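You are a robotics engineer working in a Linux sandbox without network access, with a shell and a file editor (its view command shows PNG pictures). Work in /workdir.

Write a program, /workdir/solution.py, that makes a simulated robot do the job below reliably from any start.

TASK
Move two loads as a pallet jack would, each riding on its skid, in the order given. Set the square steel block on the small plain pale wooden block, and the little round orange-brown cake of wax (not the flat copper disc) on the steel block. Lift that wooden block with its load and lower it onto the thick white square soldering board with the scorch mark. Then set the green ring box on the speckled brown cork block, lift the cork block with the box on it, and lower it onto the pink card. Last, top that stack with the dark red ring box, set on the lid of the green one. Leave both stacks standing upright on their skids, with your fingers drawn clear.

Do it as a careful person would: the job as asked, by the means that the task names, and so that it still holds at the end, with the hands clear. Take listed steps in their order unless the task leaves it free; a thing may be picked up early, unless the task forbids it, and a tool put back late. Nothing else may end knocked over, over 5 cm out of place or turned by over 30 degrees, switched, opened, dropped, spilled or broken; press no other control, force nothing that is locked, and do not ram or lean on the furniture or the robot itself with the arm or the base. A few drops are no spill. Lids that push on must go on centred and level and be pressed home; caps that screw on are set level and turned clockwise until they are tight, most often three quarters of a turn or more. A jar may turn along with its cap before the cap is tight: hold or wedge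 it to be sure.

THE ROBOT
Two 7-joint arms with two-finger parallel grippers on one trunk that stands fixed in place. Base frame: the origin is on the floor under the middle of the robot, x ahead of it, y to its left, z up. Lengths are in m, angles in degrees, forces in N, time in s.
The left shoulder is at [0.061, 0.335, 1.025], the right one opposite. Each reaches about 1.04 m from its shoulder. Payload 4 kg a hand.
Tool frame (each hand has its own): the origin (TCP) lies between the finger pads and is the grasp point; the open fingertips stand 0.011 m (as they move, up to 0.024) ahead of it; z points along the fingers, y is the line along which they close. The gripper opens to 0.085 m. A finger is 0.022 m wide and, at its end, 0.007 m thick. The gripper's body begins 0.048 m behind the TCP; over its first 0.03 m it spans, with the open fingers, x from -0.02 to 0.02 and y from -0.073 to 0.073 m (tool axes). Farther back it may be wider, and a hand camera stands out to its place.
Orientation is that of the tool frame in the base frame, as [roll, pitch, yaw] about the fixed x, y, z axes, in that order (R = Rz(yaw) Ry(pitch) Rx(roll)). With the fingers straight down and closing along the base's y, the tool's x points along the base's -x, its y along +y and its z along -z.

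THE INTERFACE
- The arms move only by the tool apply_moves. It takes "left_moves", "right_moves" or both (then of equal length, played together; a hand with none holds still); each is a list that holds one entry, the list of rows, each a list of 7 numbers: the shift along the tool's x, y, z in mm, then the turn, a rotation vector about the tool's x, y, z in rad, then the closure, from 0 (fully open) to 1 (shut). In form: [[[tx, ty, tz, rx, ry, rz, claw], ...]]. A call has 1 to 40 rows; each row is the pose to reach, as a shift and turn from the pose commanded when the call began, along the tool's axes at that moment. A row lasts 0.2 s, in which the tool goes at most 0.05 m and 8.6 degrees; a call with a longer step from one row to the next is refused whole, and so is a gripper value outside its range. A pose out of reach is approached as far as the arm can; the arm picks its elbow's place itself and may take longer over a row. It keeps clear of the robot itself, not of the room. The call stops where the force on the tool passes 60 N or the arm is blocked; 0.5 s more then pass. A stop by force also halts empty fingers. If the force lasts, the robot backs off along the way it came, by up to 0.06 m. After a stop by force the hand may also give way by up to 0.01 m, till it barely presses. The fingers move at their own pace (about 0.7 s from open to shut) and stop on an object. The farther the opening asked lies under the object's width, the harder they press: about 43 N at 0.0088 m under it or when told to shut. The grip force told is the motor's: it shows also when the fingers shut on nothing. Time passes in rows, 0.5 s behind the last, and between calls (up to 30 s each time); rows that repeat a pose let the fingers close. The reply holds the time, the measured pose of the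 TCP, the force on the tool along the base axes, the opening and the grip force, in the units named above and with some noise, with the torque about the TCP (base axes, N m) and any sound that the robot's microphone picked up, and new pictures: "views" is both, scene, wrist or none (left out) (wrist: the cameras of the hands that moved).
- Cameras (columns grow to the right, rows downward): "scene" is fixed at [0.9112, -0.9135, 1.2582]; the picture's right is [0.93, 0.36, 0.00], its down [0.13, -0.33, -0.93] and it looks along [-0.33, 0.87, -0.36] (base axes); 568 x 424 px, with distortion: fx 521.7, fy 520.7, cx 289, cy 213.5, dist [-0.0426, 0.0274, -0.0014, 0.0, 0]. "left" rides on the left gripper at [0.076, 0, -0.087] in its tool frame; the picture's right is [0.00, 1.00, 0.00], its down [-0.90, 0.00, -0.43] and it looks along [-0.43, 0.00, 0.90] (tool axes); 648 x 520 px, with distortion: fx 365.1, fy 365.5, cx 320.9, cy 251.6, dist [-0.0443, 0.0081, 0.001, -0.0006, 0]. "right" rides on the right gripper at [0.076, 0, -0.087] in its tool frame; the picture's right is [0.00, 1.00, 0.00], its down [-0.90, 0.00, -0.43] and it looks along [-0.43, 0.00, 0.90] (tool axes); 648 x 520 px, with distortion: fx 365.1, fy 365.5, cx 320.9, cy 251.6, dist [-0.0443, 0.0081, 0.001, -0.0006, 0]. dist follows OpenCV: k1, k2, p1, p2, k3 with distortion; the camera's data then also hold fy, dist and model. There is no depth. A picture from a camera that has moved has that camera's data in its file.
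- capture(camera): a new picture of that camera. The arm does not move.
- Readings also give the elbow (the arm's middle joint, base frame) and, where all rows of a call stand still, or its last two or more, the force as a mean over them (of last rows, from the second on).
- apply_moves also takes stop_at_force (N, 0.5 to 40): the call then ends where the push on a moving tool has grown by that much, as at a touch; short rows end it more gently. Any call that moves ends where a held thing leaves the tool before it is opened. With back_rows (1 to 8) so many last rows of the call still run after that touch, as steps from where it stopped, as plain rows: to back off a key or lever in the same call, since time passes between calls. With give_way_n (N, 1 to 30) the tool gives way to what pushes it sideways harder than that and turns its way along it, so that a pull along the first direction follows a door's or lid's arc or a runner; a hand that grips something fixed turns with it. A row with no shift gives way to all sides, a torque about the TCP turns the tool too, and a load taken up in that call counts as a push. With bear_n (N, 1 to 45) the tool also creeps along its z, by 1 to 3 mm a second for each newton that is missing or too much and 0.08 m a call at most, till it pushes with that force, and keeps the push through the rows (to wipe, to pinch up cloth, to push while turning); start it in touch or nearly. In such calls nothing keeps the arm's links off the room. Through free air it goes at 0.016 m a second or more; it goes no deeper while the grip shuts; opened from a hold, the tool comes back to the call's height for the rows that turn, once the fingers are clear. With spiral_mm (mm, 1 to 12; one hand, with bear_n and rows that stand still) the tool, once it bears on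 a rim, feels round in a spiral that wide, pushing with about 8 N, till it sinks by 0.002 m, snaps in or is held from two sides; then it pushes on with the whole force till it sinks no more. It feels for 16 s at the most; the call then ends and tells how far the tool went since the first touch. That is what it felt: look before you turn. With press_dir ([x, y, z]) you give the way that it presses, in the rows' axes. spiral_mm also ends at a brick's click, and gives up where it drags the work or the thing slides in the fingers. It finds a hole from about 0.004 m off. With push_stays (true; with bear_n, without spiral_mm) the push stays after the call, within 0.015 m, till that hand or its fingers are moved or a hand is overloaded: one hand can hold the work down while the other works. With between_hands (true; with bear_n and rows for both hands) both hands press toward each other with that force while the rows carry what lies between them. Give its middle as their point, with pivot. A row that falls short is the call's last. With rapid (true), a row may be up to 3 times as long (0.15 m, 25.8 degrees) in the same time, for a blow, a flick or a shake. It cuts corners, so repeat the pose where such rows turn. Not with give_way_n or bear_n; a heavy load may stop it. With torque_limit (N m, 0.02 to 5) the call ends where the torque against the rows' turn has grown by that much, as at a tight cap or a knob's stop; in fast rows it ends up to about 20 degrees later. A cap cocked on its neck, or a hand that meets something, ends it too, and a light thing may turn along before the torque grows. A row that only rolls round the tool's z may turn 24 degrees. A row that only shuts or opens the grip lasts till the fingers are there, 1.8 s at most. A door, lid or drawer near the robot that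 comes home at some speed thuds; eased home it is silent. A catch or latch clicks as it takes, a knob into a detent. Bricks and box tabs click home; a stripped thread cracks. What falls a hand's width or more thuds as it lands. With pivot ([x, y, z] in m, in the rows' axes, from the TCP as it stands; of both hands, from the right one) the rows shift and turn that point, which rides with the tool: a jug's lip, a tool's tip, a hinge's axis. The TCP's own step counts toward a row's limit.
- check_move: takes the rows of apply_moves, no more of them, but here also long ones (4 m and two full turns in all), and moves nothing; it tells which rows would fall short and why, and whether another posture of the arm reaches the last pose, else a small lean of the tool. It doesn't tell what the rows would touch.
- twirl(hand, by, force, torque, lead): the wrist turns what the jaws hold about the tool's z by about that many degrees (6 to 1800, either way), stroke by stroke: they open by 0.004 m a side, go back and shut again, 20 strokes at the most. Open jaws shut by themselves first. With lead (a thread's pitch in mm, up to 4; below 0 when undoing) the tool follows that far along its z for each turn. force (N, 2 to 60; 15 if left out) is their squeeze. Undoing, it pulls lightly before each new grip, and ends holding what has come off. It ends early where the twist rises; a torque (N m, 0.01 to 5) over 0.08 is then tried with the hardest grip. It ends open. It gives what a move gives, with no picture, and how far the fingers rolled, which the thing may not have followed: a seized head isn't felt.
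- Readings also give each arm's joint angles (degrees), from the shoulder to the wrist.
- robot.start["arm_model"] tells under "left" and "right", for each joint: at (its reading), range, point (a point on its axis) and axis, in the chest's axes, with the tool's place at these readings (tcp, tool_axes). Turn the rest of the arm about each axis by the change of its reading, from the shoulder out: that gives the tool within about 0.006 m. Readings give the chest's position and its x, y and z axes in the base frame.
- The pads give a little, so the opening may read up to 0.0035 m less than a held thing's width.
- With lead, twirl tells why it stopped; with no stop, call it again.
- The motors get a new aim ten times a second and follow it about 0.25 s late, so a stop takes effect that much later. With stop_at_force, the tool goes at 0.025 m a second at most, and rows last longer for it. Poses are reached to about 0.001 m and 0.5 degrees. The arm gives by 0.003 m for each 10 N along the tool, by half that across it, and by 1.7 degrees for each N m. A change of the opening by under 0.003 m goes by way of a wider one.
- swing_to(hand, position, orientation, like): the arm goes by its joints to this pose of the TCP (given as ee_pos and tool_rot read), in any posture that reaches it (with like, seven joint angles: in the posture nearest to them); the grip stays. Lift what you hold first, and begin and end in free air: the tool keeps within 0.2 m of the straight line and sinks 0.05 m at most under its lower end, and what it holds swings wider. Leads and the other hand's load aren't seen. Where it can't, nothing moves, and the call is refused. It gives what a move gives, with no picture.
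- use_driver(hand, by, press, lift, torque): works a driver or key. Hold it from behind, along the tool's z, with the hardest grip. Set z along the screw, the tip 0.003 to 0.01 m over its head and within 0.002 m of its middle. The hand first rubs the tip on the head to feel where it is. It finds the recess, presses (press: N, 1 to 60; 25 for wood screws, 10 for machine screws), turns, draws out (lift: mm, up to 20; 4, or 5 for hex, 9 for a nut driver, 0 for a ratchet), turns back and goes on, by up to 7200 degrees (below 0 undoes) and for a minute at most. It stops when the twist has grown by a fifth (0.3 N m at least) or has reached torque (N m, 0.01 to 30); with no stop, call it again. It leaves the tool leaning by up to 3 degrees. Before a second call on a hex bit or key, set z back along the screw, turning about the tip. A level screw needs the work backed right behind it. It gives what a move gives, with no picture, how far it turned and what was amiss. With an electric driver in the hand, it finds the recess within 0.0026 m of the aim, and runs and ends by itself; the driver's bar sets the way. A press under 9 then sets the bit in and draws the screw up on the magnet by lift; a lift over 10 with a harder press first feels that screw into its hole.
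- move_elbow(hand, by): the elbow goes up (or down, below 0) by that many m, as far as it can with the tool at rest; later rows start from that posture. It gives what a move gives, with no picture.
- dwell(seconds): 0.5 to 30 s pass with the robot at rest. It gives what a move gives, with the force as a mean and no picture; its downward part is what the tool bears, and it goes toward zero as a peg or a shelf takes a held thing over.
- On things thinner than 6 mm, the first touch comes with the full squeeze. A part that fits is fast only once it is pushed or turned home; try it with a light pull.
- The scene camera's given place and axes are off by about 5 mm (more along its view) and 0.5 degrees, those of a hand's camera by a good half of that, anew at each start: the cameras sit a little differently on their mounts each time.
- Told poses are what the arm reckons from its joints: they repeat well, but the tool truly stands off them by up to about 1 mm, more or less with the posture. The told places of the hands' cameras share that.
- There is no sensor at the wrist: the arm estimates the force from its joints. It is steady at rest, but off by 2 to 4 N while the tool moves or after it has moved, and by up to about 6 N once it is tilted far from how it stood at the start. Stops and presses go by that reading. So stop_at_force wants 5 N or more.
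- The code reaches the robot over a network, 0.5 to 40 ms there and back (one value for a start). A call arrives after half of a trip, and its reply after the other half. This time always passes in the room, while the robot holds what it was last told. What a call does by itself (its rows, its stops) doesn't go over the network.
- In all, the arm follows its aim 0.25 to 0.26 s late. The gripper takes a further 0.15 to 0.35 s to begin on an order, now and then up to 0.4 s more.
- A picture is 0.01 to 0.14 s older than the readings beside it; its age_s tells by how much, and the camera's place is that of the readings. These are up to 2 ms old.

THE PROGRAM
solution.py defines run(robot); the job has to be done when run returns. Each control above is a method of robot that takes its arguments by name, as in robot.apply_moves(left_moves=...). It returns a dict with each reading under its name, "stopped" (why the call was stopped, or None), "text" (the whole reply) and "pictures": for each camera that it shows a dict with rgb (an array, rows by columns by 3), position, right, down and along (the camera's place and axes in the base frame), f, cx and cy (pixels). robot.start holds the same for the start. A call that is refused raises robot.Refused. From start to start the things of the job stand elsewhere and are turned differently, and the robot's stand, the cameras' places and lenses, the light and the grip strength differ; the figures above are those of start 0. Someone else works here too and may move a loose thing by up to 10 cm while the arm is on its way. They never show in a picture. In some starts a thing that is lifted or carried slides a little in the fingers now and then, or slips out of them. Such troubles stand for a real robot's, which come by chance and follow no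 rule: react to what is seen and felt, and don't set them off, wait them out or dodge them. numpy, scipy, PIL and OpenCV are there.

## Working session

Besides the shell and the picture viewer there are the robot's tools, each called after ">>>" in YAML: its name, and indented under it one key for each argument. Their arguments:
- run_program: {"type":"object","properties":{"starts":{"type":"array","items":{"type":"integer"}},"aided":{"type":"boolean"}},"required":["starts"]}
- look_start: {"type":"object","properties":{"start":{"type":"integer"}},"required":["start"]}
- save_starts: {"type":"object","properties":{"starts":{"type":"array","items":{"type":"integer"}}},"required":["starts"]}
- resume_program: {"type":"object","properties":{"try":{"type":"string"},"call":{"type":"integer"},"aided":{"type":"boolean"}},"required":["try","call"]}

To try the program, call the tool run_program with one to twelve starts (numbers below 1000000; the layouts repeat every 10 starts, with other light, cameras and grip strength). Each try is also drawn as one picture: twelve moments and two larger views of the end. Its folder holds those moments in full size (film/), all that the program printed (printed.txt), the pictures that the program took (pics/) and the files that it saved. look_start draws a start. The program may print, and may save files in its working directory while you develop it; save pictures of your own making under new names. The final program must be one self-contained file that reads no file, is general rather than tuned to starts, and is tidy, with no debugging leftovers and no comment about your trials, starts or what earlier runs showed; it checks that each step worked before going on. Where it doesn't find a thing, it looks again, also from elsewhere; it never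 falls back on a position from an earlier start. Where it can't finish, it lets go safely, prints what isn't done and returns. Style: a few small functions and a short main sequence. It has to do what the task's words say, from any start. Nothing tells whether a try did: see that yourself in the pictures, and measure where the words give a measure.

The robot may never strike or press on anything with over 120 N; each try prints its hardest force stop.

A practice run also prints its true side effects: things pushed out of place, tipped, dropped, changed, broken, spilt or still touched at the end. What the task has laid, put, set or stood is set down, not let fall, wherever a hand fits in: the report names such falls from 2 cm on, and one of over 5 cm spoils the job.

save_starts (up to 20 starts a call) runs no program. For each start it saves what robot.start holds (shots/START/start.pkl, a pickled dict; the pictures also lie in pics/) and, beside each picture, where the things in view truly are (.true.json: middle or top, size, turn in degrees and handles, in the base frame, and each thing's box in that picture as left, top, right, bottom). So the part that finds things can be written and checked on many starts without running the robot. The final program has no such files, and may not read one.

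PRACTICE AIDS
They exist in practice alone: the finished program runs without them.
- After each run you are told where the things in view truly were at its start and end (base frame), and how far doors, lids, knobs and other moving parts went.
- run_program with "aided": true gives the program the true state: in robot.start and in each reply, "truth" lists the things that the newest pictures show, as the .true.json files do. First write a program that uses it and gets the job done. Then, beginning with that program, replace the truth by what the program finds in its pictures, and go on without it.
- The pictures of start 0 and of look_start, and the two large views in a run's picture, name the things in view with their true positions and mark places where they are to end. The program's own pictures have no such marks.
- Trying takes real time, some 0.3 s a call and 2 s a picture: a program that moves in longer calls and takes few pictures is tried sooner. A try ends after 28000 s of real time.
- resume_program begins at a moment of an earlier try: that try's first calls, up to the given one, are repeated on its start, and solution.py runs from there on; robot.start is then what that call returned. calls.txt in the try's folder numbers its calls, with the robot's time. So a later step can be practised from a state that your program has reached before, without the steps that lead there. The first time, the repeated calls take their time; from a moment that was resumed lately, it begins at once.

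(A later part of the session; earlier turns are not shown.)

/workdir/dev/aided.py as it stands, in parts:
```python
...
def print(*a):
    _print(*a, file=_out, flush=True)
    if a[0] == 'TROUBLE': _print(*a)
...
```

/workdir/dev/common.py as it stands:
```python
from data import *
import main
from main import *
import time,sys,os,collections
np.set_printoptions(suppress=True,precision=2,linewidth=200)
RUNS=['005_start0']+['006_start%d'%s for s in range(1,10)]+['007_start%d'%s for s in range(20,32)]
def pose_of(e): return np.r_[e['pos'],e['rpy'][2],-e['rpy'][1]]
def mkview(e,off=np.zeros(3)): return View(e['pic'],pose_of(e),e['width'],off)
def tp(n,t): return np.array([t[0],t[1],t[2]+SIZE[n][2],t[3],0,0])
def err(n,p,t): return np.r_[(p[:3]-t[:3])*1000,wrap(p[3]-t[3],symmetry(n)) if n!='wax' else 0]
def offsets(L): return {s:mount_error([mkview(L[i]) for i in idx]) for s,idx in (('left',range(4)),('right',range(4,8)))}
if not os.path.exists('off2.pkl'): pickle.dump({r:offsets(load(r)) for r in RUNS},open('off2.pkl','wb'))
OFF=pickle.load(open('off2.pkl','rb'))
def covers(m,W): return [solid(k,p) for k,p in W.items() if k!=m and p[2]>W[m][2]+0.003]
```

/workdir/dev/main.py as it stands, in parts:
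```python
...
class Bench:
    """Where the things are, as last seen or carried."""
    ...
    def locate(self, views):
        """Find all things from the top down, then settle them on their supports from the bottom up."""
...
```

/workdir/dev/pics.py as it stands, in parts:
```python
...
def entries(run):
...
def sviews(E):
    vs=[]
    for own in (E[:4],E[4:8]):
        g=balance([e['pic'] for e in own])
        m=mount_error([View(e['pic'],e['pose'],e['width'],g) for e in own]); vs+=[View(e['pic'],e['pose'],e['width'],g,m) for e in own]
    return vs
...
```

View /workdir/runs/039_start825/film.png

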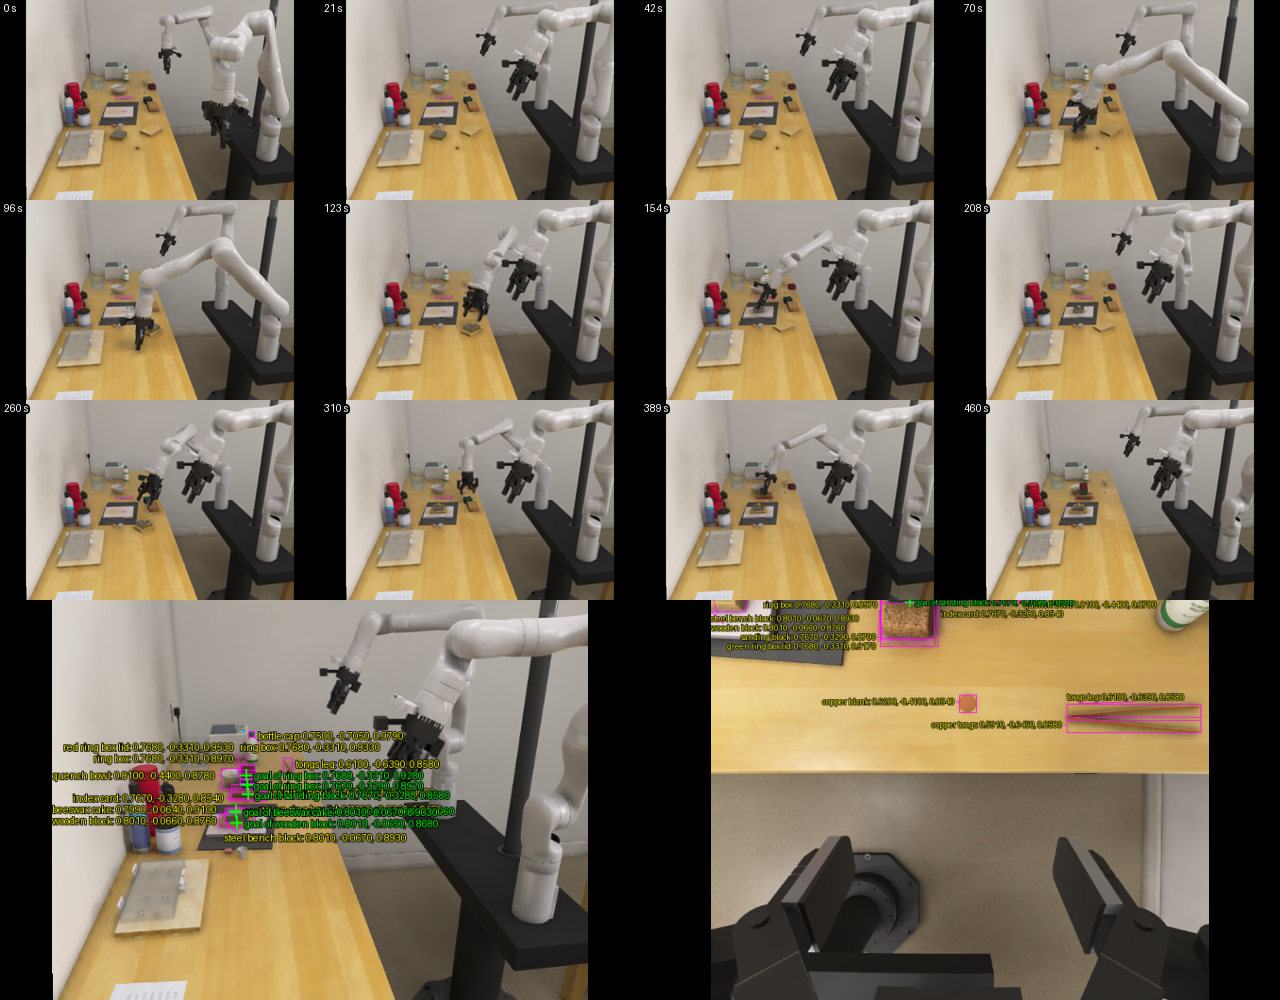

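View /workdir/runs/039_start831/film.png

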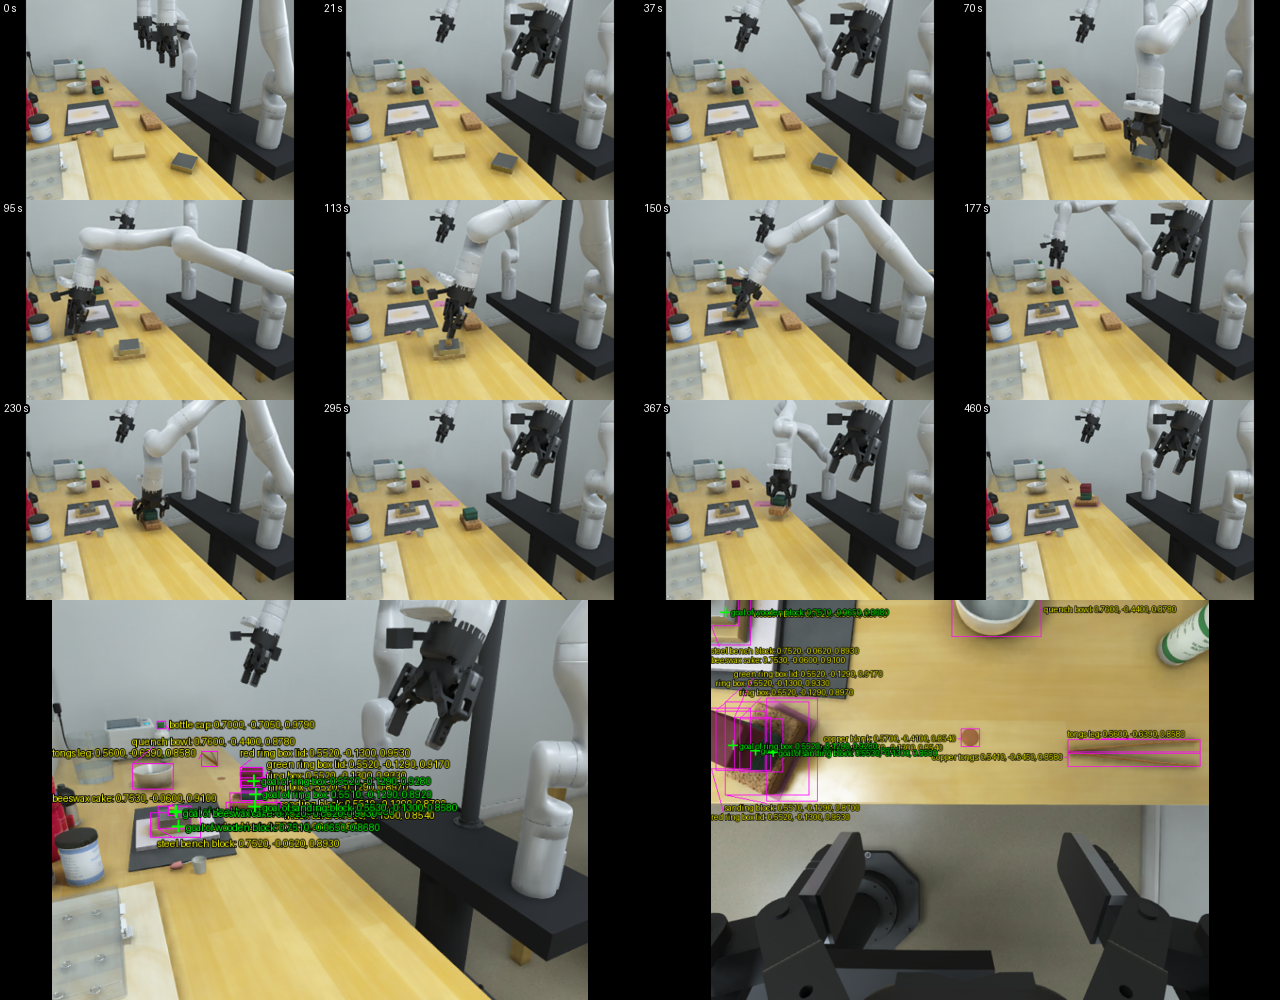

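```bash
cd /workdir/dev; cat > t63.py <<'EOF'
from pics import *
for st in (824,825,828,831,833):
    E=entries('039_start%d'%st)
    print(st,' '.join('%d:%s(%.2f,%.2f,%.2f)'%(i,e['side'][0],*e['pose'][:3]) for i,e in enumerate(E) if e['pose'][2]<1.13 or i==0))
EOF
python t63.py
```

```text
824 0:l(0.49,0.14,1.14) 8:l(0.72,0.44,1.01) 9:l(0.72,0.44,0.91) 10:l(0.72,0.44,0.88) 11:l(0.72,0.24,0.91) 12:l(0.72,0.24,1.02) 13:l(0.63,0.25,1.01) 14:l(0.63,0.25,0.91) 15:l(0.63,0.25,0.88) 16:l(0.71,0.24,0.94) 17:l(0.71,0.24,1.05) 18:r(0.72,0.24,1.01) 19:r(0.72,0.24,0.93) 20:r(0.72,0.24,0.87) 21:r(0.80,-0.11,0.91) 22:r(0.80,-0.11,1.02) 23:l(0.55,-0.18,1.01) 24:l(0.55,-0.18,0.93) 25:l(0.55,-0.19,0.88) 26:l(0.59,-0.09,0.93) 27:l(0.59,-0.09,1.04) 28:r(0.59,-0.09,1.02) 29:r(0.59,-0.09,0.96) 30:r(0.59,-0.09,0.89) 31:r(0.69,-0.34,0.92) 32:r(0.69,-0.34,1.02) 33:r(0.68,-0.45,1.01) 34:r(0.68,-0.45,0.93) 43:r(0.68,-0.52,1.01) 44:r(0.68,-0.52,0.93) 45:r(0.68,-0.52,0.88) 46:r(0.69,-0.33,0.97) 47:r(0.69,-0.33,1.08)
825 0:l(0.49,0.14,1.14) 8:l(0.80,0.22,1.01) 9:l(0.80,0.22,0.91) 10:l(0.80,0.22,0.88) 11:l(0.63,0.18,0.91) 12:l(0.63,0.18,1.02) 13:l(0.71,0.34,1.01) 14:l(0.71,0.34,0.91) 15:l(0.71,0.34,0.88) 16:l(0.63,0.18,0.94) 17:l(0.63,0.18,1.05) 18:r(0.63,0.18,1.01) 19:r(0.63,0.18,0.93) 20:r(0.63,0.18,0.88) 29:r(0.80,-0.07,1.02) 30:r(0.80,-0.07,0.93) 31:r(0.80,-0.07,0.89) 32:r(0.66,0.14,0.91) 33:r(0.66,0.14,1.02) 34:r(0.66,0.14,1.00) 35:r(0.66,0.14,0.93) 36:r(0.66,0.14,0.88) 37:r(0.80,-0.07,0.91) 38:r(0.80,-0.07,1.02) 39:r(0.61,-0.22,1.01) 40:r(0.61,-0.22,0.93) 41:r(0.61,-0.22,0.88) 42:r(0.59,-0.11,0.93) 43:r(0.59,-0.11,1.04) 44:r(0.59,-0.12,1.02) 45:r(0.59,-0.12,0.97) 46:r(0.59,-0.12,0.89) 47:r(0.76,-0.33,0.92) 48:r(0.76,-0.33,1.02) 49:r(0.55,-0.50,1.01) 50:r(0.55,-0.50,0.93) 51:r(0.55,-0.50,0.88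) 52:r(0.76,-0.33,0.97) 53:r(0.76,-0.33,1.08)
828 0:l(0.49,0.14,1.14) 8:l(0.60,0.45,1.00) 9:l(0.60,0.44,0.90) 10:l(0.60,0.44,0.87) 11:l(0.67,0.19,0.91) 12:l(0.67,0.19,1.02) 13:l(0.83,0.37,1.01) 14:l(0.83,0.37,0.91) 15:l(0.83,0.36,0.88) 24:l(0.80,0.34,1.01) 25:l(0.80,0.34,0.91) 26:l(0.80,0.34,0.88) 27:l(0.67,0.19,0.94) 28:l(0.67,0.19,1.05) 29:r(0.67,0.18,1.01) 30:r(0.67,0.18,0.93) 31:r(0.67,0.18,0.88) 32:r(0.80,-0.06,0.91) 33:r(0.80,-0.06,1.02) 34:r(0.55,-0.13,1.01) 35:r(0.55,-0.13,0.93) 36:r(0.55,-0.13,0.88) 37:r(0.59,-0.01,0.93) 38:r(0.59,-0.01,1.04) 39:r(0.59,-0.01,1.02) 40:r(0.60,-0.01,0.96) 41:r(0.60,-0.01,0.89) 42:r(0.63,-0.49,0.92) 43:r(0.63,-0.49,1.02) 44:r(0.63,-0.19,1.01) 45:r(0.63,-0.20,0.93) 46:r(0.63,-0.19,0.88) 47:r(0.63,-0.49,0.97) 48:r(0.63,-0.49,1.08)
831 0:l(0.49,0.14,1.14) 8:l(0.54,0.42,1.00) 9:l(0.54,0.42,0.90) 10:l(0.54,0.42,0.87) 11:l(0.67,0.29,0.91) 12:l(0.67,0.29,1.02) 13:l(0.78,0.13,0.99) 14:l(0.82,0.12,0.91) 15:l(0.82,0.12,0.88) 16:l(0.67,0.29,0.94) 17:l(0.67,0.29,1.05) 18:l(0.67,0.29,1.00) 19:l(0.67,0.29,0.93) 20:l(0.67,0.29,0.88) 21:l(0.75,-0.06,0.91) 22:l(0.75,-0.06,1.02) 23:r(0.65,-0.37,1.01) 24:r(0.65,-0.37,0.93) 25:r(0.65,-0.37,0.88) 26:r(0.53,0.13,0.93) 27:r(0.53,0.13,1.04) 28:l(0.53,0.13,1.02) 29:l(0.53,0.13,0.96) 30:l(0.53,0.13,0.89) 31:l(0.55,-0.13,0.92) 40:r(0.54,0.13,1.02) 41:r(0.53,0.13,0.96) 42:r(0.53,0.13,0.89) 43:r(0.55,-0.13,0.92) 44:r(0.55,-0.13,1.02) 45:r(0.64,-0.51,1.01) 46:r(0.64,-0.51,0.93) 47:r(0.64,-0.51,0.88) 48:r(0.55,-0.13,0.97) 49:r(0.55,-0.13,1.08)
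833 0:l(0.49,0.14,1.14) 8:l(0.57,0.34,1.01) 9:l(0.57,0.34,0.90) 10:l(0.57,0.34,0.87) 19:l(0.58,0.34,1.01) 20:l(0.58,0.34,0.90) 21:l(0.58,0.34,0.88) 22:l(0.68,0.15,0.91) 23:l(0.68,0.15,1.02) 24:l(0.71,0.37,1.01) 25:l(0.70,0.37,0.91) 26:l(0.70,0.37,0.88) 27:l(0.68,0.15,0.94) 28:l(0.68,0.15,1.05) 29:l(0.68,0.15,1.01) 30:l(0.68,0.15,0.93) 31:l(0.68,0.15,0.87) 32:l(0.80,-0.07,0.91) 33:l(0.80,-0.06,1.02) 34:r(0.62,-0.18,1.01) 35:r(0.62,-0.19,0.93) 36:r(0.62,-0.18,0.88) 37:r(0.58,0.02,0.93) 38:r(0.58,0.02,1.04) 39:r(0.58,0.02,1.02) 40:r(0.58,0.02,0.96) 41:r(0.58,0.02,0.89) 42:r(0.71,-0.29,0.94) 43:r(0.71,-0.29,1.02) 44:r(0.62,-0.34,1.01) 45:r(0.61,-0.34,0.93) 46:r(0.61,-0.34,0.88) 47:r(0.71,-0.29,0.97) 48:r(0.71,-0.29,1.08)
```

```bash
cd /workdir/dev; cat > t64.py <<'EOF'
from pics import *
A=entries('039_start831'); B=entries('039_start825')
ims=[A[30],A[31],A[43],B[20],B[21],B[31]]
ims=[cv2.resize(e['pic']['rgb'][:,:,::-1],None,fx=.75,fy=.75) for e in ims]
cv2.imwrite('m831.png',np.vstack([np.hstack(ims[i:i+3]) for i in (0,3)]))
vs=sviews(A[:8]); b=Bench(); b.locate(vs); print(b.places['card'].round(3).tolist())
EOF
python t64.py; sed -n 100,125p ../runs/039_start831/calls.txt | tr '\n' ';'
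```

```text
[0.554, -0.129, 0.855, 153.88, 0.0, 0.0]
100 211.7 s apply_moves;101 213.2 s apply_moves;102 213.2 s capture;103 218.3 s apply_moves;104 218.9 s check_move;105 224.3 s apply_moves;106 224.3 s capture;107 225.8 s apply_moves;108 225.8 s capture;109 230.4 s apply_moves;110 230.5 s capture;111 231.9 s apply_moves;112 233.9 s apply_moves;113 240.4 s apply_moves;114 247.0 s apply_moves;115 253.5 s apply_moves;116 253.6 s capture;117 254.8 s apply_moves;118 261.3 s apply_moves;119 267.9 s apply_moves;120 274.4 s apply_moves;121 276.1 s apply_moves;122 279.7 s apply_moves;123 282.0 s apply_moves;124 283.1 s apply_moves;125 285.5 s apply_moves;
```

View /workdir/dev/m831.png

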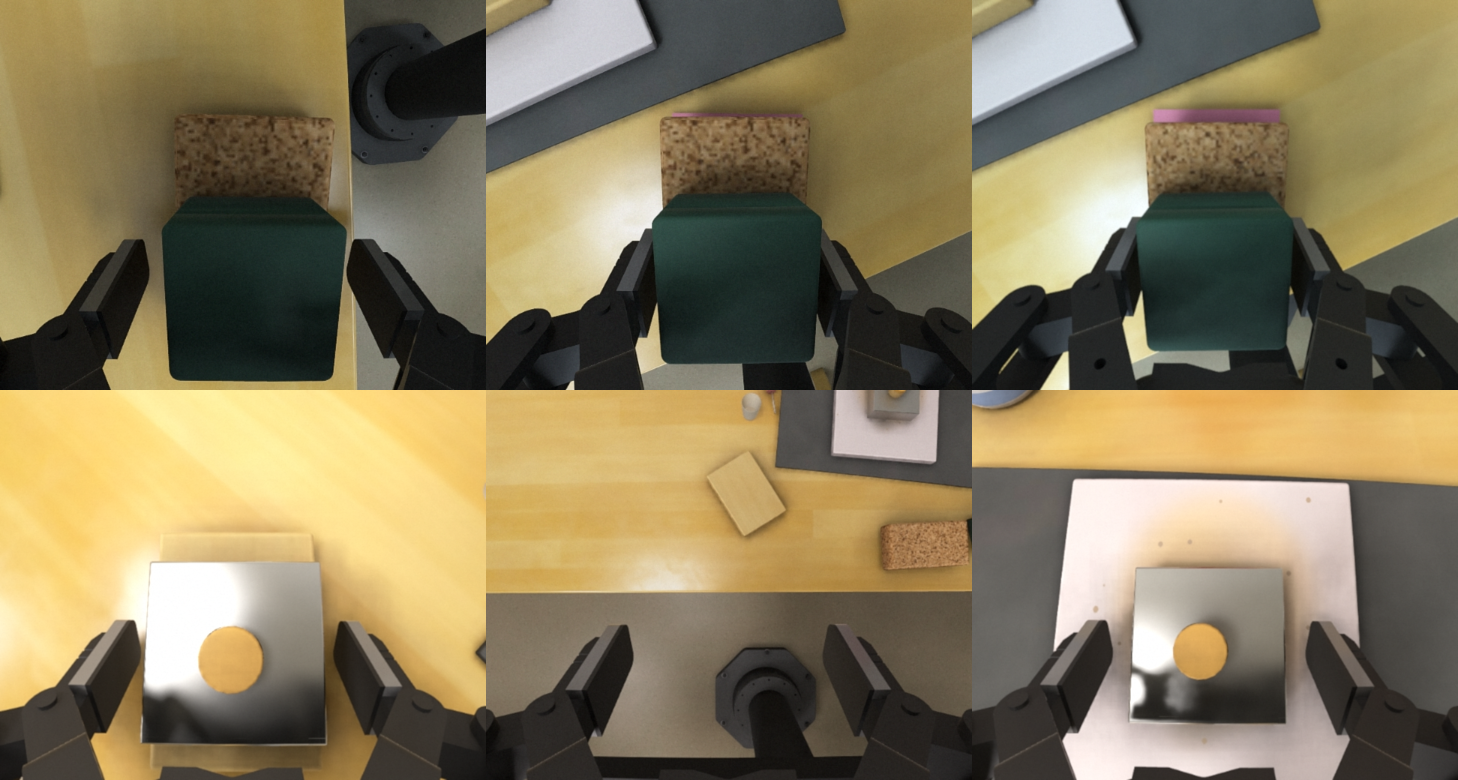

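```bash
cd /workdir; cmp solution.py runs/039_start833/solution.py && echo "identical to the tested file"; grep -n "open(\|pickle\|truth\|imwrite\|TODO" solution.py; grep -c "print(" solution.py
```

```text
identical to the tested file
3
```

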